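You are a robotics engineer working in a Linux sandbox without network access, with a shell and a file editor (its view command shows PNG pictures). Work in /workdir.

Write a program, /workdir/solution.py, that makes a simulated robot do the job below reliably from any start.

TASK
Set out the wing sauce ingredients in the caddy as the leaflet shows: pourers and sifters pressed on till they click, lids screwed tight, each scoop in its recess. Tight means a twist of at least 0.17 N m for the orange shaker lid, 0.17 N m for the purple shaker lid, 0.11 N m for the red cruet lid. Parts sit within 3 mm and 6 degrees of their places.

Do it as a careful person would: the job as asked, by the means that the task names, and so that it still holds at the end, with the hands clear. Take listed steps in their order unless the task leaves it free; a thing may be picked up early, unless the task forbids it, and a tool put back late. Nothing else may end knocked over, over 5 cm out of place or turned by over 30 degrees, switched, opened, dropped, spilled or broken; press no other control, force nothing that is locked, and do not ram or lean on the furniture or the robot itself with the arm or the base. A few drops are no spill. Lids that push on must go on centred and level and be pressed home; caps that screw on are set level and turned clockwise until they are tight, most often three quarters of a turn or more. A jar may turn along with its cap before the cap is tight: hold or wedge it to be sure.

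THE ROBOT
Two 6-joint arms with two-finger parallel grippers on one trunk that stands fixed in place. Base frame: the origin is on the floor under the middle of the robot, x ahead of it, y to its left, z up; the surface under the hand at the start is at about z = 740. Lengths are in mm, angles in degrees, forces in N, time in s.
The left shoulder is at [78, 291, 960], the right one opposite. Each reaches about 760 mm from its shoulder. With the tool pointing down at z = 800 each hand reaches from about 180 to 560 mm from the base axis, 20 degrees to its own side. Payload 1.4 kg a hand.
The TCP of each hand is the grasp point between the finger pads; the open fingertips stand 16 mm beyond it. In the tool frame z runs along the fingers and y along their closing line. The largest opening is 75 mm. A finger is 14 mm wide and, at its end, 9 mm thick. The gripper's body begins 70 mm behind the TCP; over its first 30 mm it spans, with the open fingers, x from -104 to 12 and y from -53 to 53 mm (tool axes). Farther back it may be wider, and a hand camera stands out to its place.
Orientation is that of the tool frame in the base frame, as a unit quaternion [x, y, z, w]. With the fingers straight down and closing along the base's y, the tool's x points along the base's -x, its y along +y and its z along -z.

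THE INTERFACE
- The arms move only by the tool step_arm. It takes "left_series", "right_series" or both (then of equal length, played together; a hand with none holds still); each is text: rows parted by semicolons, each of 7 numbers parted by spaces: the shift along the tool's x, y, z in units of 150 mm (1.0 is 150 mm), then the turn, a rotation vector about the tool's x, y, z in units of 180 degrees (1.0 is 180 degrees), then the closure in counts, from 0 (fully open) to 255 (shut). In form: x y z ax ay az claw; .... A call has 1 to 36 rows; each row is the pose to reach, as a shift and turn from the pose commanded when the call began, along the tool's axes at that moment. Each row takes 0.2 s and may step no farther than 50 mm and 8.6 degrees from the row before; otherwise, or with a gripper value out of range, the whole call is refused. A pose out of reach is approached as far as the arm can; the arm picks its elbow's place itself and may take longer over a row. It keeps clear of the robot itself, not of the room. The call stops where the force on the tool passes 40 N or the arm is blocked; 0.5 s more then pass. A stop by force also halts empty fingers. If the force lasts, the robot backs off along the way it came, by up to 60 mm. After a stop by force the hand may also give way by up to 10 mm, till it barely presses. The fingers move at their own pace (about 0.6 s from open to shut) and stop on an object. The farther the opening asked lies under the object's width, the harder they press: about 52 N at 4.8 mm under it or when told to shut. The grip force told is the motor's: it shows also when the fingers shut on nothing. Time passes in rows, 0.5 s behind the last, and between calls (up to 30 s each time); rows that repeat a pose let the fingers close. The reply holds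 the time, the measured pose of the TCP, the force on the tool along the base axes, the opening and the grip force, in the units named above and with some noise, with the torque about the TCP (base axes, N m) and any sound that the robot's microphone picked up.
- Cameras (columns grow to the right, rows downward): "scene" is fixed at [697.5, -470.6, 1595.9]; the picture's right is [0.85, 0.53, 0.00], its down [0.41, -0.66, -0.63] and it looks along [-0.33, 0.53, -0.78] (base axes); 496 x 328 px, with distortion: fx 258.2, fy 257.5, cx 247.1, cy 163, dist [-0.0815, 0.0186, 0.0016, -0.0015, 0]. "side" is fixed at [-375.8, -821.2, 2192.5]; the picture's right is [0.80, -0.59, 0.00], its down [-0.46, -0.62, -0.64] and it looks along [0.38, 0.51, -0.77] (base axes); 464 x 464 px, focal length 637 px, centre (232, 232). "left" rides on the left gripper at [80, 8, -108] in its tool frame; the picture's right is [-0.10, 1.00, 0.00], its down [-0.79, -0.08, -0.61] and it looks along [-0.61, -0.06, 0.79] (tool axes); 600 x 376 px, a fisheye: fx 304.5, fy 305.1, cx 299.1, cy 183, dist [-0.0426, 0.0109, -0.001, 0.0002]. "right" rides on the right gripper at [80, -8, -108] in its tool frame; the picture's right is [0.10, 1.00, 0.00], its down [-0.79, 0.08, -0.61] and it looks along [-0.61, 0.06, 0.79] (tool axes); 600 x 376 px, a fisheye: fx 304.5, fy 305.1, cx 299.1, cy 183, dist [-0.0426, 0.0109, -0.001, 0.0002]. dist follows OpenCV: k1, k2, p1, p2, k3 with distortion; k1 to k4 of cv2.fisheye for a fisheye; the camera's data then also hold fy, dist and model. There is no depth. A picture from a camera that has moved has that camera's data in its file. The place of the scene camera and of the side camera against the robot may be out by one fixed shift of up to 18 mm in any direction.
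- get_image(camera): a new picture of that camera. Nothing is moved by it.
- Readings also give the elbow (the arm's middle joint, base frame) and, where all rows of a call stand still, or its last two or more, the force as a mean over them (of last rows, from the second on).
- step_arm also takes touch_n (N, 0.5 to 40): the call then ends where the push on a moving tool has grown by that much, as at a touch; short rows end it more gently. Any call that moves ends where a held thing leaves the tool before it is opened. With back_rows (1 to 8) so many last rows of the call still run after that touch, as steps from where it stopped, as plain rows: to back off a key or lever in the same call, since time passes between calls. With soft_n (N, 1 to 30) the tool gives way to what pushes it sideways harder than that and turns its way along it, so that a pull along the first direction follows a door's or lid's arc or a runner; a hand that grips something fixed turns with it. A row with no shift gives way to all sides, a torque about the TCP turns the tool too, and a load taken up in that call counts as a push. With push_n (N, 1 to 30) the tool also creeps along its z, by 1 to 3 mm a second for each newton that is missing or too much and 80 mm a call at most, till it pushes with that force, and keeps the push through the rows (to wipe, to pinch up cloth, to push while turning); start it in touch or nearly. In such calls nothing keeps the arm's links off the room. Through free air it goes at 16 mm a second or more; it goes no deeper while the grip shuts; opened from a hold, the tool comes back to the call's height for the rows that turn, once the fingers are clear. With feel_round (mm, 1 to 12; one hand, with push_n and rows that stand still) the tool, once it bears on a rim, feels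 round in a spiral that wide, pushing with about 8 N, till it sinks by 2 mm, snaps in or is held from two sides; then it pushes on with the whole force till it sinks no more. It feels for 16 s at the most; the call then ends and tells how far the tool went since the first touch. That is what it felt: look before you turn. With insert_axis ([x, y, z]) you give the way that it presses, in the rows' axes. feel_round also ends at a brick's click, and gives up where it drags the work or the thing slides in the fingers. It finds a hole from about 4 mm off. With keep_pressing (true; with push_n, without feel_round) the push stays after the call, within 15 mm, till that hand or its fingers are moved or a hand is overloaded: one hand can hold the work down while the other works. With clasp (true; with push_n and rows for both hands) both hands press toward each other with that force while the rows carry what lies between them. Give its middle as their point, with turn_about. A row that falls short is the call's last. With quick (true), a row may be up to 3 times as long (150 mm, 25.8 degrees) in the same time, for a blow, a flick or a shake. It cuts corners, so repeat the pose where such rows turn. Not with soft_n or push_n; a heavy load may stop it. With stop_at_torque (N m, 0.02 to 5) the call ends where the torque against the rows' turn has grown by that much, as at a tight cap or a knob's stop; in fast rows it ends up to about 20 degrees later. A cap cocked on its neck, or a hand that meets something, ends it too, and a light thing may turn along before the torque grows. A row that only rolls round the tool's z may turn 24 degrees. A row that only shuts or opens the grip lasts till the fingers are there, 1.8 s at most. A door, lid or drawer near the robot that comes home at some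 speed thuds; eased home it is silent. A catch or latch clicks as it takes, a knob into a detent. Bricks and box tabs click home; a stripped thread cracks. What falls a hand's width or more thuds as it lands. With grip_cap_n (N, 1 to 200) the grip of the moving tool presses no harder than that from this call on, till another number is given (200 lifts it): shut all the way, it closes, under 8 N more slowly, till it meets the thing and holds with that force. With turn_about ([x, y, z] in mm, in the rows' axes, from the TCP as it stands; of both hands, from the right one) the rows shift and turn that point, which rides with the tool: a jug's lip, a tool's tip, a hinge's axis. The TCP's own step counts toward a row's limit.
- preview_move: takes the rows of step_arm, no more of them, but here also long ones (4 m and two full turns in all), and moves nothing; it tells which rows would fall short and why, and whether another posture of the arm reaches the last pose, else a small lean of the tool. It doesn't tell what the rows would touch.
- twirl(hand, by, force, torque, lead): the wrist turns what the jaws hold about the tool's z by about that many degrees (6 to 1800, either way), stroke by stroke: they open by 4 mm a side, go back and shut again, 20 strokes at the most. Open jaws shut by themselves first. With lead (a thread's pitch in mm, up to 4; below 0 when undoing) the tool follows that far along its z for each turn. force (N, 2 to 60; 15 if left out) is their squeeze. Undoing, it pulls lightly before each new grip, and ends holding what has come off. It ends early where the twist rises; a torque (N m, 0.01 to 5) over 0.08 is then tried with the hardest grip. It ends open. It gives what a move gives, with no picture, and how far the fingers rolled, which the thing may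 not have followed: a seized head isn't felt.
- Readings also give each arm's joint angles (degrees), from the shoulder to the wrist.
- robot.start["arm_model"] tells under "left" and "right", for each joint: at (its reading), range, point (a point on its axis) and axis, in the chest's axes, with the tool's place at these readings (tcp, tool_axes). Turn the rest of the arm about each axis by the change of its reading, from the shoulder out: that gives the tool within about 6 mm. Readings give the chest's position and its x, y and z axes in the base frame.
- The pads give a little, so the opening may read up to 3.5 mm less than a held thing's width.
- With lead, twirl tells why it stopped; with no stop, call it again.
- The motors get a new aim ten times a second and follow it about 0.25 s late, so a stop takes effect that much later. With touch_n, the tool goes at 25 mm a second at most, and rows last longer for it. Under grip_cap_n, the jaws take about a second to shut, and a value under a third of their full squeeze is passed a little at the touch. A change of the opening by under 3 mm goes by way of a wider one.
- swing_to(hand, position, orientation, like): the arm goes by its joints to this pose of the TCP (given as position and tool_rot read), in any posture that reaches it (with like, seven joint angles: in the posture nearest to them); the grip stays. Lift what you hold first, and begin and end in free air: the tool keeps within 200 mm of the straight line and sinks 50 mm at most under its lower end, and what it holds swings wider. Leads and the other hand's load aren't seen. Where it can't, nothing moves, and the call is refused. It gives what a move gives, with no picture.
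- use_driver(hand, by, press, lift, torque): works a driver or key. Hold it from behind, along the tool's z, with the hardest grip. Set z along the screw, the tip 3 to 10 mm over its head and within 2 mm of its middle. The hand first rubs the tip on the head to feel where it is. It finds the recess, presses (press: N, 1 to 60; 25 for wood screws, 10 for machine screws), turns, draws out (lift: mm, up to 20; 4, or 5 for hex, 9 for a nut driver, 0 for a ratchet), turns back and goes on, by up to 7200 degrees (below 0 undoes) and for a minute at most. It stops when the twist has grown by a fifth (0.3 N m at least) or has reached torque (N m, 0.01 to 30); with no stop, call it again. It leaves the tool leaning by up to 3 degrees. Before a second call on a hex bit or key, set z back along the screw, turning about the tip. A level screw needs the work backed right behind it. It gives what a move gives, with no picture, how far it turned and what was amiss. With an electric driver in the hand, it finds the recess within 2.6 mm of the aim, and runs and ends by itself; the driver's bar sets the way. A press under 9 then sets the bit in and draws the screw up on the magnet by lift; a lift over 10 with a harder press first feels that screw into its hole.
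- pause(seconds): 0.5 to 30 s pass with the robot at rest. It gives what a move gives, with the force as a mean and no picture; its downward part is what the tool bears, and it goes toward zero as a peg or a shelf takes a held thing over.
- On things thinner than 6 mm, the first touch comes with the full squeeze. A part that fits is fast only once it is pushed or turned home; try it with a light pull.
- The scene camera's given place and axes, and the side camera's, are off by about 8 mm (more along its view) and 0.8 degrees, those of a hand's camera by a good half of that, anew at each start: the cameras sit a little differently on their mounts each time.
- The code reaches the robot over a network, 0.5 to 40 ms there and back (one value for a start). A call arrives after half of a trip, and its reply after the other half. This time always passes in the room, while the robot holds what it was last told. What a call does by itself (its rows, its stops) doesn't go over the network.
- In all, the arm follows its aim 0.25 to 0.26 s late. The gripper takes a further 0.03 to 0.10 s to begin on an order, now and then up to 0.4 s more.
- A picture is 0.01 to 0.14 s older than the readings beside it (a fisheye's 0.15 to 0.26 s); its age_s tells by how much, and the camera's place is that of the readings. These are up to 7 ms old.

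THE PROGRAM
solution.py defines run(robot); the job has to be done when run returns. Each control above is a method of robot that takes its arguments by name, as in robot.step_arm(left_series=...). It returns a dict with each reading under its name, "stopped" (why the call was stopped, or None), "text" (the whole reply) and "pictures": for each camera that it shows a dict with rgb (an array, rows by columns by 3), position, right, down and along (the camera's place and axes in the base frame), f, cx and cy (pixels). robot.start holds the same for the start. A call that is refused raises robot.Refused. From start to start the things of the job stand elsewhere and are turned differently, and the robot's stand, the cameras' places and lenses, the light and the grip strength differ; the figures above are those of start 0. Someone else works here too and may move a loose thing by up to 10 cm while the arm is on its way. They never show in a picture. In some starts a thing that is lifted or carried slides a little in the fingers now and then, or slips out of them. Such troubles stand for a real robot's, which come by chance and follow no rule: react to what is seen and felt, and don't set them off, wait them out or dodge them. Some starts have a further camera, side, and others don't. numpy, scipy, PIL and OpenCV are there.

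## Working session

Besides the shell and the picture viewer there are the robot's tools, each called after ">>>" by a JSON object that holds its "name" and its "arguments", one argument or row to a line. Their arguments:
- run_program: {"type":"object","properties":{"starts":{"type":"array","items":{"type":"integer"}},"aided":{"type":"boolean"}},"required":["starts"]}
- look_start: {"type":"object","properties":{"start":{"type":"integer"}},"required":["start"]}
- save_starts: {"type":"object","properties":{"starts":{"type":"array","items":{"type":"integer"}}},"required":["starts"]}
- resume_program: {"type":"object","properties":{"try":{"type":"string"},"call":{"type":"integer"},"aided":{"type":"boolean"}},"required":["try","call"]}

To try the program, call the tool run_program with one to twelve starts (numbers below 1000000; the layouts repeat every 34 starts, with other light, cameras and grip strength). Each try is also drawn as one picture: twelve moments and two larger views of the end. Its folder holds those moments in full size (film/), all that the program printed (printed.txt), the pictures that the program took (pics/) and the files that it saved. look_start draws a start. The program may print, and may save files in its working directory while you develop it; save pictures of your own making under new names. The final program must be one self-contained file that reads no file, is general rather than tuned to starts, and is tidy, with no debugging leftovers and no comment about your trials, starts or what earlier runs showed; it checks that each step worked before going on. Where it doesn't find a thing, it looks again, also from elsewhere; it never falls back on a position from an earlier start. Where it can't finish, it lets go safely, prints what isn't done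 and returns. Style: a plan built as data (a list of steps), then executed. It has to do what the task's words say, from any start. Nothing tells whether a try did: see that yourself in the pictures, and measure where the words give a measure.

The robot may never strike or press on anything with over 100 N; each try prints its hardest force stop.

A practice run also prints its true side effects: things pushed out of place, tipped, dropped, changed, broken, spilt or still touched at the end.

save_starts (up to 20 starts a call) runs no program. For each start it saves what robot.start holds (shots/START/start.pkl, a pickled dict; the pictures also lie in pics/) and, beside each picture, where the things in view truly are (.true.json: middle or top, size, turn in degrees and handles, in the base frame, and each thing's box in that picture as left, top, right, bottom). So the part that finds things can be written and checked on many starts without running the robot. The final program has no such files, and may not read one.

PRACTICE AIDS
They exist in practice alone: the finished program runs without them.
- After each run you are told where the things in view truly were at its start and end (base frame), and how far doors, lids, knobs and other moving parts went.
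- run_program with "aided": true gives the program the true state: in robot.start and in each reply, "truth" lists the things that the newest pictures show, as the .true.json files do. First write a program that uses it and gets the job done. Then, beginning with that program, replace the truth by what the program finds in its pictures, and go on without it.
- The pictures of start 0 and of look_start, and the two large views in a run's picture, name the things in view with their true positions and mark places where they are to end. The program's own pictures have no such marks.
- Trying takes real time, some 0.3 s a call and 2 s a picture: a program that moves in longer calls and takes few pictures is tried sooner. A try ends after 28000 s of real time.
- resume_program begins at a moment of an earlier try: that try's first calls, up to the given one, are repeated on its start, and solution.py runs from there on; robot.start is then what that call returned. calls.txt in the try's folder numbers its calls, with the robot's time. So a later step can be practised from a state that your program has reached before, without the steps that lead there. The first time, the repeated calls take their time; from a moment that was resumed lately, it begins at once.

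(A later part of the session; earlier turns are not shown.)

View /workdir/view/a.png

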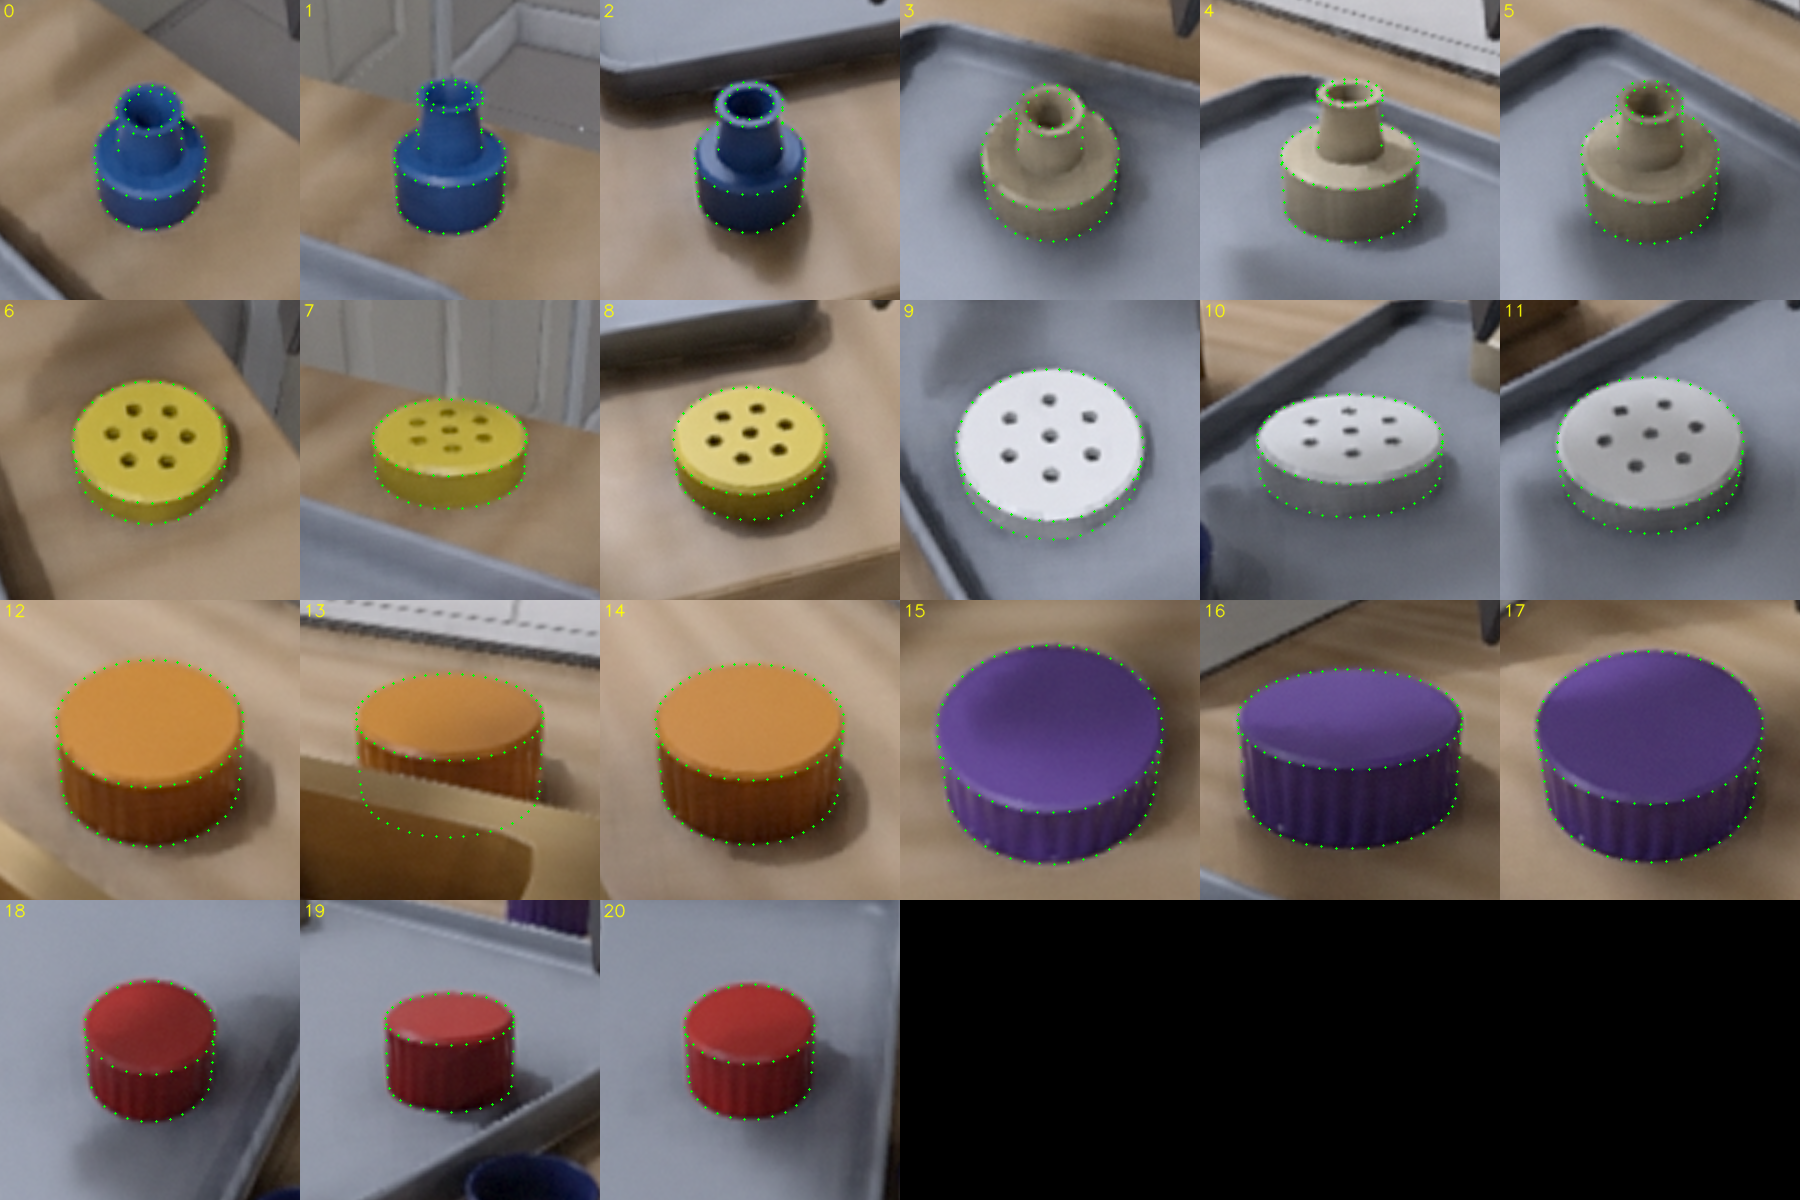

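```bash
cd /workdir && ls -la . src dev tools && wc -l src/*.py dev/*.py
```

```text
.:
total 156
drwxr-xr-x 10 agent agent  4096 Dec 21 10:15 .
drwxr-xr-x 22 root  root   4096 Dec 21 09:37 ..
-rw-r--r--  1 agent agent   452 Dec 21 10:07 build.py
drwxr-xr-x  3 agent agent  4096 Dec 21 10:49 dev
-rw-r--r--  1 agent agent  1053 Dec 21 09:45 kin.py
-rw-r--r--  1 agent agent 45914 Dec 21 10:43 lib.py
-rwxr-xr-x  1 agent agent   175 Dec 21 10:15 mk.sh
drwxr-xr-x  2 agent agent  4096 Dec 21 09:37 pics
drwxr-xr-x 20 agent agent  4096 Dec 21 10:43 runs
drwxr-xr-x 36 agent agent  4096 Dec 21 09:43 shots
-rw-r--r--  1 agent agent 51053 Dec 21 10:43 solution.py
drwxr-xr-x  2 agent agent  4096 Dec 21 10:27 src
drwxr-xr-x  3 agent agent  4096 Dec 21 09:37 start0
drwxr-xr-x  2 agent agent  4096 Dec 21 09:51 tools
drwxr-xr-x  2 agent agent  4096 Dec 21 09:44 view

dev:
total 140
drwxr-xr-x  3 agent agent  4096 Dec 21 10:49 .
drwxr-xr-x 10 agent agent  4096 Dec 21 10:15 ..
-rw-r--r--  1 agent agent  7835 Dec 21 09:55 C14.pkl
-rw-r--r--  1 agent agent   278 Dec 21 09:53 F.pkl
drwxr-xr-x  2 agent agent  4096 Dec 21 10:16 __pycache__
-rw-r--r--  1 agent agent  6882 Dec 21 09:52 base.py
-rw-r--r--  1 agent agent  4672 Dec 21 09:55 caddyfit.py
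-rw-r--r--  1 agent agent  1936 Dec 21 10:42 d.py
-rw-r--r--  1 agent agent  1983 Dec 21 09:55 errfit.py
-rw-r--r--  1 agent agent  2781 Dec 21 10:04 errfit2.py
-rw-r--r--  1 agent agent  3119 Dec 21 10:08 fingers.py
-rw-r--r--  1 agent agent   665 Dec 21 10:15 rec.py
-rw-r--r--  1 agent agent 30241 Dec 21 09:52 sfm.pkl
-rw-r--r--  1 agent agent  3055 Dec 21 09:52 sfm.py
-rw-r--r--  1 agent agent  1543 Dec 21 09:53 sfm2.py
-rw-r--r--  1 agent agent  4588 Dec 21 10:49 shapefit.py
-rw-r--r--  1 agent agent  1336 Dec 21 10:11 t1.py
-rw-r--r--  1 agent agent  1382 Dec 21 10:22 t2.py
-rw-r--r--  1 agent agent  1689 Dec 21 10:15 x1.py
-rw-r--r--  1 agent agent  1932 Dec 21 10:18 x2.py
-rw-r--r--  1 agent agent  1095 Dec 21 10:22 x3.py
-rw-r--r--  1 agent agent  2082 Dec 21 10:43 x4.py
-rw-r--r--  1 agent agent   324 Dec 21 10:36 x5.py
-rw-r--r--  1 agent agent  3055 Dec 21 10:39 x_common.py

src:
total 64
drwxr-xr-x  2 agent agent  4096 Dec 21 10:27 .
drwxr-xr-x 10 agent agent  4096 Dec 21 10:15 ..
-rw-r--r--  1 agent agent  6235 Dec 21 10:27 00_geometry.py
-rw-r--r--  1 agent agent 12804 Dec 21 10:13 01_vision.py
-rw-r--r--  1 agent agent  7222 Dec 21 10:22 02_shapes.py
-rw-r--r--  1 agent agent  7673 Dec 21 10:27 03_calibration.py
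-rw-r--r--  1 agent agent  6151 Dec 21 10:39 04_arm.py
-rw-r--r--  1 agent agent  5821 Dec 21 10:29 05_planning.py

tools:
total 24
drwxr-xr-x  2 agent agent 4096 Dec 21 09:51 .
drwxr-xr-x 10 agent agent 4096 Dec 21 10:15 ..
-rw-r--r--  1 agent agent  870 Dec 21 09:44 layouts.py
-rw-r--r--  1 agent agent  687 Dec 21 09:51 mont.py
-rw-r--r--  1 agent agent 1452 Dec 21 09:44 plot.py
-rw-r--r--  1 agent agent  275 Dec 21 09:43 up.py
  185 src/00_geometry.py
  257 src/01_vision.py
  138 src/02_shapes.py
  148 src/03_calibration.py
  126 src/04_arm.py
  108 src/05_planning.py
  113 dev/base.py
   68 dev/caddyfit.py
   32 dev/d.py
   33 dev/errfit.py
   36 dev/errfit2.py
   48 dev/fingers.py
   12 dev/rec.py
   50 dev/sfm.py
   25 dev/sfm2.py
   56 dev/shapefit.py
   19 dev/t1.py
   23 dev/t2.py
   23 dev/x1.py
   27 dev/x2.py
   19 dev/x3.py
   26 dev/x4.py
    7 dev/x5.py
   42 dev/x_common.py
 1621 total
```

```bash
cd /workdir && cat src/00_geometry.py src/01_vision.py
```

```text
"""Sets out the wing sauce caddy as its leaflet shows.

Both arms are first calibrated against the caddy with their hand cameras. Every thing is then
found in the pictures by fitting a model of its edges, and the steps of PLAN are carried out,
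each one checked and tried again where it did not work. Lengths are in mm, angles in degrees.
"""
from copy import copy
from dataclasses import dataclass, field, replace

import cv2
import numpy as np
from scipy.fft import fft2, ifft2
from scipy.ndimage import gaussian_filter
from scipy.sparse.csgraph import dijkstra
from scipy.spatial.transform import Rotation

# ---------------------------------------------------------------------------- geometry

TABLE_Z = 740.0
UP = np.array([0.0, 0.0, 1.0])


def axis_turn(axis, angle):
    """Rotation about x (0), y (1) or z (2); takes arrays of angles too."""
    a = np.radians(angle)
    i, j = (axis + 1) % 3, (axis + 2) % 3
    rot = np.zeros(np.shape(a) + (3, 3))
    rot[..., axis, axis] = 1
    rot[..., i, i] = rot[..., j, j] = np.cos(a)
    rot[..., j, i] = np.sin(a)
    rot[..., i, j] = -np.sin(a)
    return rot


def rx(angle):
    return axis_turn(0, angle)


def ry(angle):
    return axis_turn(1, angle)


def rz(angle):
    return axis_turn(2, angle)


def turn(vector):
    vector = np.asarray(vector, float)
    flat = Rotation.from_rotvec(np.radians(vector.reshape(-1, 3))).as_matrix()
    return flat.reshape(vector.shape[:-1] + (3, 3))


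def turn_vector(rot):
    flat = Rotation.from_matrix(rot.reshape(-1, 3, 3)).as_rotvec(degrees=True)
    return flat.reshape(rot.shape[:-2] + (3,))


def pose(rot=np.eye(3), place=(0.0, 0.0, 0.0)):
    place = np.asarray(place, float)
    out = np.zeros(np.broadcast_shapes(rot.shape[:-2], place.shape[:-1]) + (4, 4))
    out[..., :3, :3], out[..., :3, 3], out[..., 3, 3] = rot, place, 1
    return out


def shift(x, y, z):
    return pose(place=(x, y, z))


def rotate(rot, vector):
    return (rot @ np.asarray(vector, float)[..., None])[..., 0]


def inverse(frame):
    back = np.swapaxes(frame[..., :3, :3], -1, -2)
    return pose(back, -rotate(back, frame[..., :3, 3]))


def apply(frame, points):
    """Points (n x 3, or one) seen through a frame, or through each of many frames."""
    points = np.asarray(points, float)
    if points.ndim == 1:
        return frame[..., :3, :3] @ points + frame[..., :3, 3]
    return points @ np.swapaxes(frame[..., :3, :3], -1, -2) + frame[..., None, :3, 3]


def twist(frame):
    return np.concatenate([frame[..., :3, 3], turn_vector(frame[..., :3, :3])], -1)


def from_twist(six):
    six = np.asarray(six, float)
    return pose(turn(six[..., 3:]), six[..., :3])


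def norm(vector):
    return np.linalg.norm(vector, axis=-1)


def unit(vector):
    return vector / (norm(vector)[..., None] + 1e-12)


def wrap(angle, period=360.0):
    return (angle + period / 2) % period - period / 2


def yaw_of(frame):
    return np.degrees(np.arctan2(frame[..., 1, 0] - frame[..., 0, 1], frame[..., 0, 0] + frame[..., 1, 1]))


def lean_of(frame):
    return np.degrees(np.arccos(np.clip(frame[..., 2, 2], -1, 1)))


def upright(frame):
    return pose(rz(yaw_of(frame)), frame[..., :3, 3])


def between(start, end, count):
    """Poses on the straight way from start (left out) to end."""
    part = np.arange(1, count + 1)[:, None] / count
    swing = turn_vector(start[:3, :3].T @ end[:3, :3])
    return pose(start[:3, :3] @ turn(part * swing), start[:3, 3] + part * (end[:3, 3] - start[:3, 3]))


# ---------------------------------------------------------------------------- kinematics

SIDE = {"left": 1.0, "right": -1.0}
DOWN = np.diag([-1.0, 1.0, -1.0])
JOINT_LOW = np.array([-148.0, -88.0, 2.0, -88.0, 2.0, -118.0])
JOINT_HIGH = np.array([173.0, 118.0, 175.0, 88.0, 178.0, 118.0])
UPPER_ARM, FOREARM, WRIST, HAND = (0, 0, 264.0), (245.0, 0, 60.0), (0, 0, -74.0), (-44.0, 0, -166.3)


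def shoulder(hand):
    return np.array([60.0, 300.0 * SIDE[hand], 960.0])


def forward(hand, q):
    """Tool pose at these joint angles, and the places of shoulder, elbow and both wrist joints."""
    q, side = np.asarray(q, float), SIDE[hand]
    rot = rz(-side * q[..., 0])
    chain = [shoulder(hand) + rot @ [20.0, 0, 0]]
    for angle, link in ((q[..., 1], UPPER_ARM), (q[..., 2] - 90, FOREARM), (q[..., 3] - 90, WRIST)):
        rot = rot @ ry(angle)
        chain.append(chain[-1] + rot @ link)
    rot = rot @ rx(side * (q[..., 4] - 90)) @ rz(side * q[..., 5])
    return pose(rot @ DOWN, chain[-1] + rot @ HAND), np.stack(chain, -2)


def joints_for(hand, tool):
    """Joint angles of a tool pose with the elbow up; NaN where it is too far."""
    side = SIDE[hand]
    wrist = apply(tool, HAND) - shoulder(hand)
    pan = np.degrees(np.arctan2(wrist[..., 1], wrist[..., 0]))
    rot = rz(-pan) @ tool[..., :3, :3] @ DOWN
    pitch = np.arctan2(rot[..., 0, 2], rot[..., 2, 2])
    out = np.hypot(wrist[..., 0], wrist[..., 1]) - 20 - WRIST[2] * np.sin(pitch)
    up = wrist[..., 2] - WRIST[2] * np.cos(pitch)
    upper, fore = UPPER_ARM[2], np.hypot(FOREARM[0], FOREARM[2])
    cosine = (out ** 2 + up ** 2 - upper ** 2 - fore ** 2) / (2 * upper * fore)
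    bend = np.arccos(np.where(np.abs(cosine) <= 1, cosine, np.nan))
    lift = np.degrees(np.arctan2(out, up) - np.arctan2(fore * np.sin(bend), upper + fore * np.cos(bend)))
    elbow = np.degrees(bend + np.arctan2(FOREARM[2], FOREARM[0]))
    sideways = -np.degrees(np.arcsin(np.clip(rot[..., 1, 2], -1, 1)))
    roll = np.degrees(np.arctan2(rot[..., 1, 0], rot[..., 1, 1]))
    return np.stack([-side * pan, lift, elbow, np.degrees(pitch) + 180 - lift - elbow,
                     90 + side * sideways, side * roll], -1)


def tool_pose(place, heading, tilt):
    """The tool with a level closing line, its fingers leaning by tilt toward the heading."""
    return pose(rz(heading) @ ry(-np.asarray(tilt, float)) @ DOWN, place)


def bearing(hand, place):
    away = np.asarray(place)[..., :2] - shoulder(hand)[:2]
    return np.degrees(np.arctan2(away[..., 1], away[..., 0]))


def nominal_mount(hand):
    """Where a hand's camera is said to be, in the tool's frame."""
    side = SIDE[hand]
    return pose(rz(5.61 * side) @ ry(-37.74) @ rz(90), (79.7, 7.8 * side, -108.3))

# ---------------------------------------------------------------------------- pictures


def sample(image, uv, mode=cv2.INTER_LINEAR):
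    """Image values at the pixel places uv (... x 2); zero outside."""
    flat = np.asarray(uv, np.float32).reshape(-1, 2)
    count = len(flat)
    flat = np.concatenate([flat, np.zeros((-count % 1024 or 1024 * (count == 0), 2), np.float32)])
    values = cv2.remap(image, flat.reshape(-1, 1024, 2), None, mode)
    return values.reshape((-1,) + image.shape[2:])[:count].reshape(np.shape(uv)[:-1] + image.shape[2:])


class Shot:
    """One picture of a hand's fisheye camera."""

    def __init__(self, picture, hand, opening=75.0):
        self.hand, self.opening = hand, opening
        self.rgb = picture["rgb"].astype(np.float32)
        self.focal = np.array([picture["f"], picture["fy"]])
        self.centre = np.array([picture["cx"], picture["cy"]])
        self.dist = np.array(picture["dist"], float)
        axes = Rotation.from_matrix(np.array([picture[k] for k in ("right", "down", "along")], float).T)
        self.camera = pose(axes.as_matrix(), picture["position"])
        self.joints = joints_for(hand, self.camera @ inverse(nominal_mount(hand)))
        rows, columns = np.indices(self.rgb.shape[:2])
        self.lit = np.hypot(columns - self.centre[0], rows - self.centre[1]) < 1.02 * self.focal[0]
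        self.lit[:2] = self.lit[-2:] = self.lit[:, :2] = self.lit[:, -2:] = False
        self.clear = self.lit.astype(np.uint8)
        self._slopes = {}

    def project(self, points):
        """Pixels of points given in the camera's frame."""
        radius = np.hypot(points[..., 0], points[..., 1]) + 1e-9
        angle = np.arctan2(radius, points[..., 2])
        bent = angle * (1 + np.polyval(np.r_[self.dist[::-1], 0], np.minimum(angle, 1.6) ** 2))
        return points[..., :2] * (bent / radius)[..., None] * self.focal + self.centre

    def rays(self, uv):
        flat = (np.asarray(uv, float) - self.centre) / self.focal
        angle = bent = norm(flat) + 1e-9
        for _ in range(6):
            angle = bent / (1 + np.polyval(np.r_[self.dist[::-1], 0], angle ** 2))
        return np.concatenate([flat * (np.sin(angle) / bent)[..., None], np.cos(angle)[..., None]], -1)

    def pixels(self, points):
        """Pixels of points given in the base frame."""
        return self.project((points - self.camera[:3, 3]) @ self.camera[:3, :3])

    def on_plane(self, uv, height):
        """Where the rays of these pixels meet a level plane."""
        rays = self.rays(uv) @ self.camera[:3, :3].T
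        return self.camera[:3, 3] + rays * ((height - self.camera[2, 3]) / np.minimum(rays[..., 2], -1e-3))[..., None]

    def slopes(self, blur):
        """Colour gradients along columns and rows, as parts of the local brightness."""
        if blur not in self._slopes:
            soft = cv2.GaussianBlur(self.rgb, (0, 0), blur)
            level = cv2.GaussianBlur(self.rgb.mean(2), (0, 0), blur + 1)[..., None] + 25
            self._slopes[blur] = [cv2.Sobel(soft, cv2.CV_32F, dx, 1 - dx, scale=(blur + 0.6) / 8) / level
                                  for dx in (1, 0)]
        return self._slopes[blur]

    def forget(self):
        self._slopes = {}


@dataclass
class Edges:
    """Sample points on a model's edges: place, direction, the way inward, colour step and weight."""
    places: np.ndarray
    along: np.ndarray
    inward: np.ndarray
    step: np.ndarray
    weight: np.ndarray

    def __getitem__(self, chosen):
        return Edges(*(column[chosen] for column in vars(self).values()))

    def __len__(self):
        return len(self.places)

    @staticmethod
    def of(places, along, inward, step=(0, 0, 0), weight=1.0):
        """A step of zero stands for any change of colour."""
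        full = [np.broadcast_to(np.asarray(v, float), places.shape) for v in (along, inward, step)]
        return Edges(places, *full[:2], unit(full[2]), np.broadcast_to(weight, len(places)))

    @staticmethod
    def join(parts):
        return Edges(*(np.concatenate(columns) for columns in zip(*(vars(p).values() for p in parts))))


@dataclass
class Fit:
    """A model's pose in the camera's frame and how well the picture bears it out."""
    frame: np.ndarray
    information: np.ndarray
    support: float
    seen: float
    surprise: float


def edge_pixels(shot, edges, frame):
    """Pixels of the edge points, their inward normals and how they move with the model's twist."""
    uv = shot.project(apply(frame, edges.places))
    tangent = shot.project(apply(frame, edges.places + 0.01 * edges.along)) - uv
    inward = shot.project(apply(frame, edges.places + 0.01 * edges.inward)) - uv
    normal = unit(tangent[:, ::-1] * [1, -1])
    normal *= np.where((normal * inward).sum(1) < 0, -1, 1)[:, None]
    moved = shot.project(apply(frame @ from_twist(0.01 * np.eye(6)), edges.places))
    return uv, normal, (moved - uv).transpose(1, 2, 0) / 0.01


def edge_strength(shot, blur, uv, normal, step):
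    """How strongly the picture shows each edge (last but one axis of uv) at these pixels."""
    by_column, by_row = (sample(slope, uv) for slope in shot.slopes(blur))
    nx, ny = normal[:, :1].astype(np.float32), normal[:, 1:].astype(np.float32)
    across, along = by_column * nx + by_row * ny, by_row * nx - by_column * ny
    size = np.sqrt(np.einsum("...k,...k->...", across, across))
    strength = np.where(step.any(1), np.einsum("...nk,nk->...n", across, step.astype(np.float32)), size)
    return np.maximum(strength - 0.5 * np.sqrt(np.einsum("...k,...k->...", along, along)), 0)


def nearest_edges(shot, uv, normal, step, reach):
    """Offsets along the normals to the best edge within reach, and the strengths there."""
    offsets = np.arange(-reach - 0.5, reach + 0.51, 0.5)
    strength = edge_strength(shot, 0.7, uv + offsets[:, None, None] * normal, normal, step)
    before, here, after = strength[:-2], strength[1:-1], strength[2:]
    peak = (here >= before) & (here > after)
    merit = peak * here / (here + EDGE_STRENGTH) * np.exp(-0.7 * (offsets[1:-1, None] / reach) ** 2)
    best, index = merit.argmax(0), np.arange(len(uv))
    found = merit[best, index] > 0
    offsets = offsets[1:-1][best]
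    low, middle, high = edge_strength(shot, 0.7, uv + (offsets + [[-1], [0], [1]])[..., None] * normal, normal, step)
    fine = np.clip(0.5 * (low - high) / np.minimum(low - 2 * middle + high, -1e-6), -0.5, 0.5)
    return offsets + fine, here[best, index] * found


EDGE_STRENGTH = 0.06


def search(shot, edges, frame, root, rng):
    """The twist, within the spread whose root is given, that lays the edges best on the picture's."""
    edges = edges[::1 + len(edges) // 160]
    uv, normal, motion = edge_pixels(shot, edges, frame)
    motion = (motion @ root).astype(np.float32)
    across = np.einsum("nd,ndk->nk", normal, motion)
    if np.sqrt((across ** 2).sum(1).mean()) < 0.7:
        return np.zeros(6)
    mean, spread, best = np.zeros(6), 1.2 * np.eye(6), np.zeros(6)
    for count in (1500, 700, 500, 400, 300):
        pixels = np.sqrt(((across @ spread) ** 2).sum(1).mean())
        blur = 0.7 if pixels < 3 else 1.5 if pixels < 9 else 2.5
        tries = np.vstack([best, mean + rng.standard_normal((count, 6)) @ spread.T]).astype(np.float32)
        at = (tries @ motion.reshape(-1, 6).T).reshape(len(tries), -1, 2) + uv.astype(np.float32)
        strength = edge_strength(shot, blur, at, normal, edges.step)
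        shown = np.where(sample(shot.clear, at, cv2.INTER_NEAREST), strength / (strength + EDGE_STRENGTH), 0.25)
        merit = shown @ edges.weight / edges.weight.sum() - 0.004 * (tries ** 2).sum(1)
        order = np.argsort(-merit)[:count // 25]
        best, mean = tries[order[0]], tries[order[:6]].mean(0)
        spread = np.linalg.cholesky(np.cov(tries[order].T) + 0.1 * spread @ spread.T)
        if pixels < 0.8:
            break
    return root @ best


def locate(shot, model, frame, sigma, hidden=None):
    """Fits a model, expected at frame (camera's frame) within sigma, to the edges in a picture.

    sigma holds six deviations (shift and turn in the model's axes) or their covariance. model
    gives its edges as seen from an eye; hidden tells which points (camera's frame) are covered.
    """
    covariance = np.diag(np.square(sigma)) if np.ndim(sigma) == 1 else sigma
    prior, root, expected = np.linalg.inv(covariance), np.linalg.cholesky(covariance), frame

    def in_view(at):
        edges = model(inverse(at)[:3, 3])
        points = apply(at, edges.places)
        clear = sample(shot.clear, shot.project(points), cv2.INTER_NEAREST) > 0
        if hidden is not None:
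            clear &= ~hidden(points)
        return edges[clear], edges.weight[clear].sum() / max(edges.weight.sum(), 1e-9)

    for stage, reach in enumerate((None, 2.5, 2.0, 1.5, 1.5)):
        edges, seen = in_view(frame)
        if len(edges) < 10:
            return Fit(expected, np.zeros((6, 6)), 0.0, 0.0, 0.0)
        if reach is None:
            frame = frame @ from_twist(search(shot, edges, frame, root, np.random.default_rng(stage)))
            continue
        uv, normal, motion = edge_pixels(shot, edges, frame)
        slope = np.einsum("nd,ndk->nk", normal, motion)
        offset, strength = nearest_edges(shot, uv, normal, edges.step, reach)
        trust = strength / (strength + EDGE_STRENGTH)
        away, change = twist(inverse(expected) @ frame), np.zeros(6)
        for scale in (reach / 2, 0.7, 0.5, 0.5):
            weight = 2.0 * edges.weight * trust ** 2 / (1 + ((offset - slope @ change) / scale) ** 2)
            information = slope.T @ (slope * weight[:, None])
            change = np.linalg.solve(information + prior, slope.T @ (weight * offset) - prior @ away)
        frame = frame @ from_twist(change)
    agrees = np.minimum(2 * trust, 1) * np.exp(-0.5 * ((offset - slope @ change) / 0.8) ** 2)
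    away = twist(inverse(expected) @ frame)
    return Fit(frame, information, float(agrees @ edges.weight / edges.weight.sum()), float(seen),
               float(np.sqrt(away @ prior @ away)))



class Grid:
    """A level raster over the table; its rows go with x, its columns with y."""

    def __init__(self, x_low, x_high, y_low, y_high, pitch):
        self.origin, self.pitch = np.array([x_low, y_low], float), pitch
        self.shape = (int((x_high - x_low) / pitch), int((y_high - y_low) / pitch))
        self.xy = self.origin + pitch * np.stack(np.indices(self.shape), -1)

    def at(self, height):
        return np.concatenate([self.xy, np.full(self.shape + (1,), height)], -1)

    def view(self, shot, height):
        """The picture as it lies on the plane at this height, and where it shows that plane."""
        uv = shot.pixels(self.at(height))
        return sample(shot.rgb, uv), sample(shot.clear, uv, cv2.INTER_NEAREST)

    def peaks(self, score, apart, count):
        """Cells of the highest scores, each the best within some distance."""
        size = 2 * int(apart / self.pitch) + 1
        cells = np.argwhere(score >= cv2.dilate(score, np.ones((size, size), np.uint8)))
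        return [tuple(cell) for cell in cells[np.argsort(-score[tuple(cells.T)])[:count]]]


def edge_field(colours, clear):
    """Edges as complex numbers: twice their direction, and a size that saturates."""
    soft = cv2.GaussianBlur(colours, (0, 0), 0.7)
    level = cv2.GaussianBlur(colours.mean(2), (0, 0), 2) + 25
    slope = cv2.Sobel(soft, cv2.CV_32F, 0, 1) + 1j * cv2.Sobel(soft, cv2.CV_32F, 1, 0)
    field = (slope ** 2).sum(2) / (8 * level) ** 2
    return field / (np.abs(field) + EDGE_STRENGTH ** 2) * cv2.erode(clear, np.ones((5, 5), np.uint8))


def sweep(shot, edges, grid, height, yaws, blur, count):
    """The likeliest (score, frame) for a model of level edges that stands on a plane."""
    levels = np.unique(edges.places[:, 2])
    fields = [edge_field(*grid.view(shot, height + level)) for level in levels]
    spectra = [fft2(gaussian_filter(field, blur)) for field in fields]
    scores = []
    for yaw in yaws:
        cells = np.round(edges.places @ rz(yaw).T / grid.pitch).astype(int)[:, :2] % grid.shape
        inward = edges.inward @ rz(yaw).T
        phase, total = edges.weight * (inward[:, 0] + 1j * inward[:, 1]) ** 2, 0
        for level, spectrum in zip(levels, spectra):
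            pattern, chosen = np.zeros(grid.shape, np.complex64), edges.places[:, 2] == level
            np.add.at(pattern, tuple(cells[chosen].T), phase[chosen])
            total = total + spectrum * fft2(pattern).conj()
        scores.append(ifft2(total).real / edges.weight.sum())
    score, turned = np.max(scores, 0), np.argmax(scores, 0)
    return [(score[cell], pose(rz(yaws[turned[cell]]), np.r_[grid.xy[cell], height]))
            for cell in grid.peaks(score, 12, count)]
```

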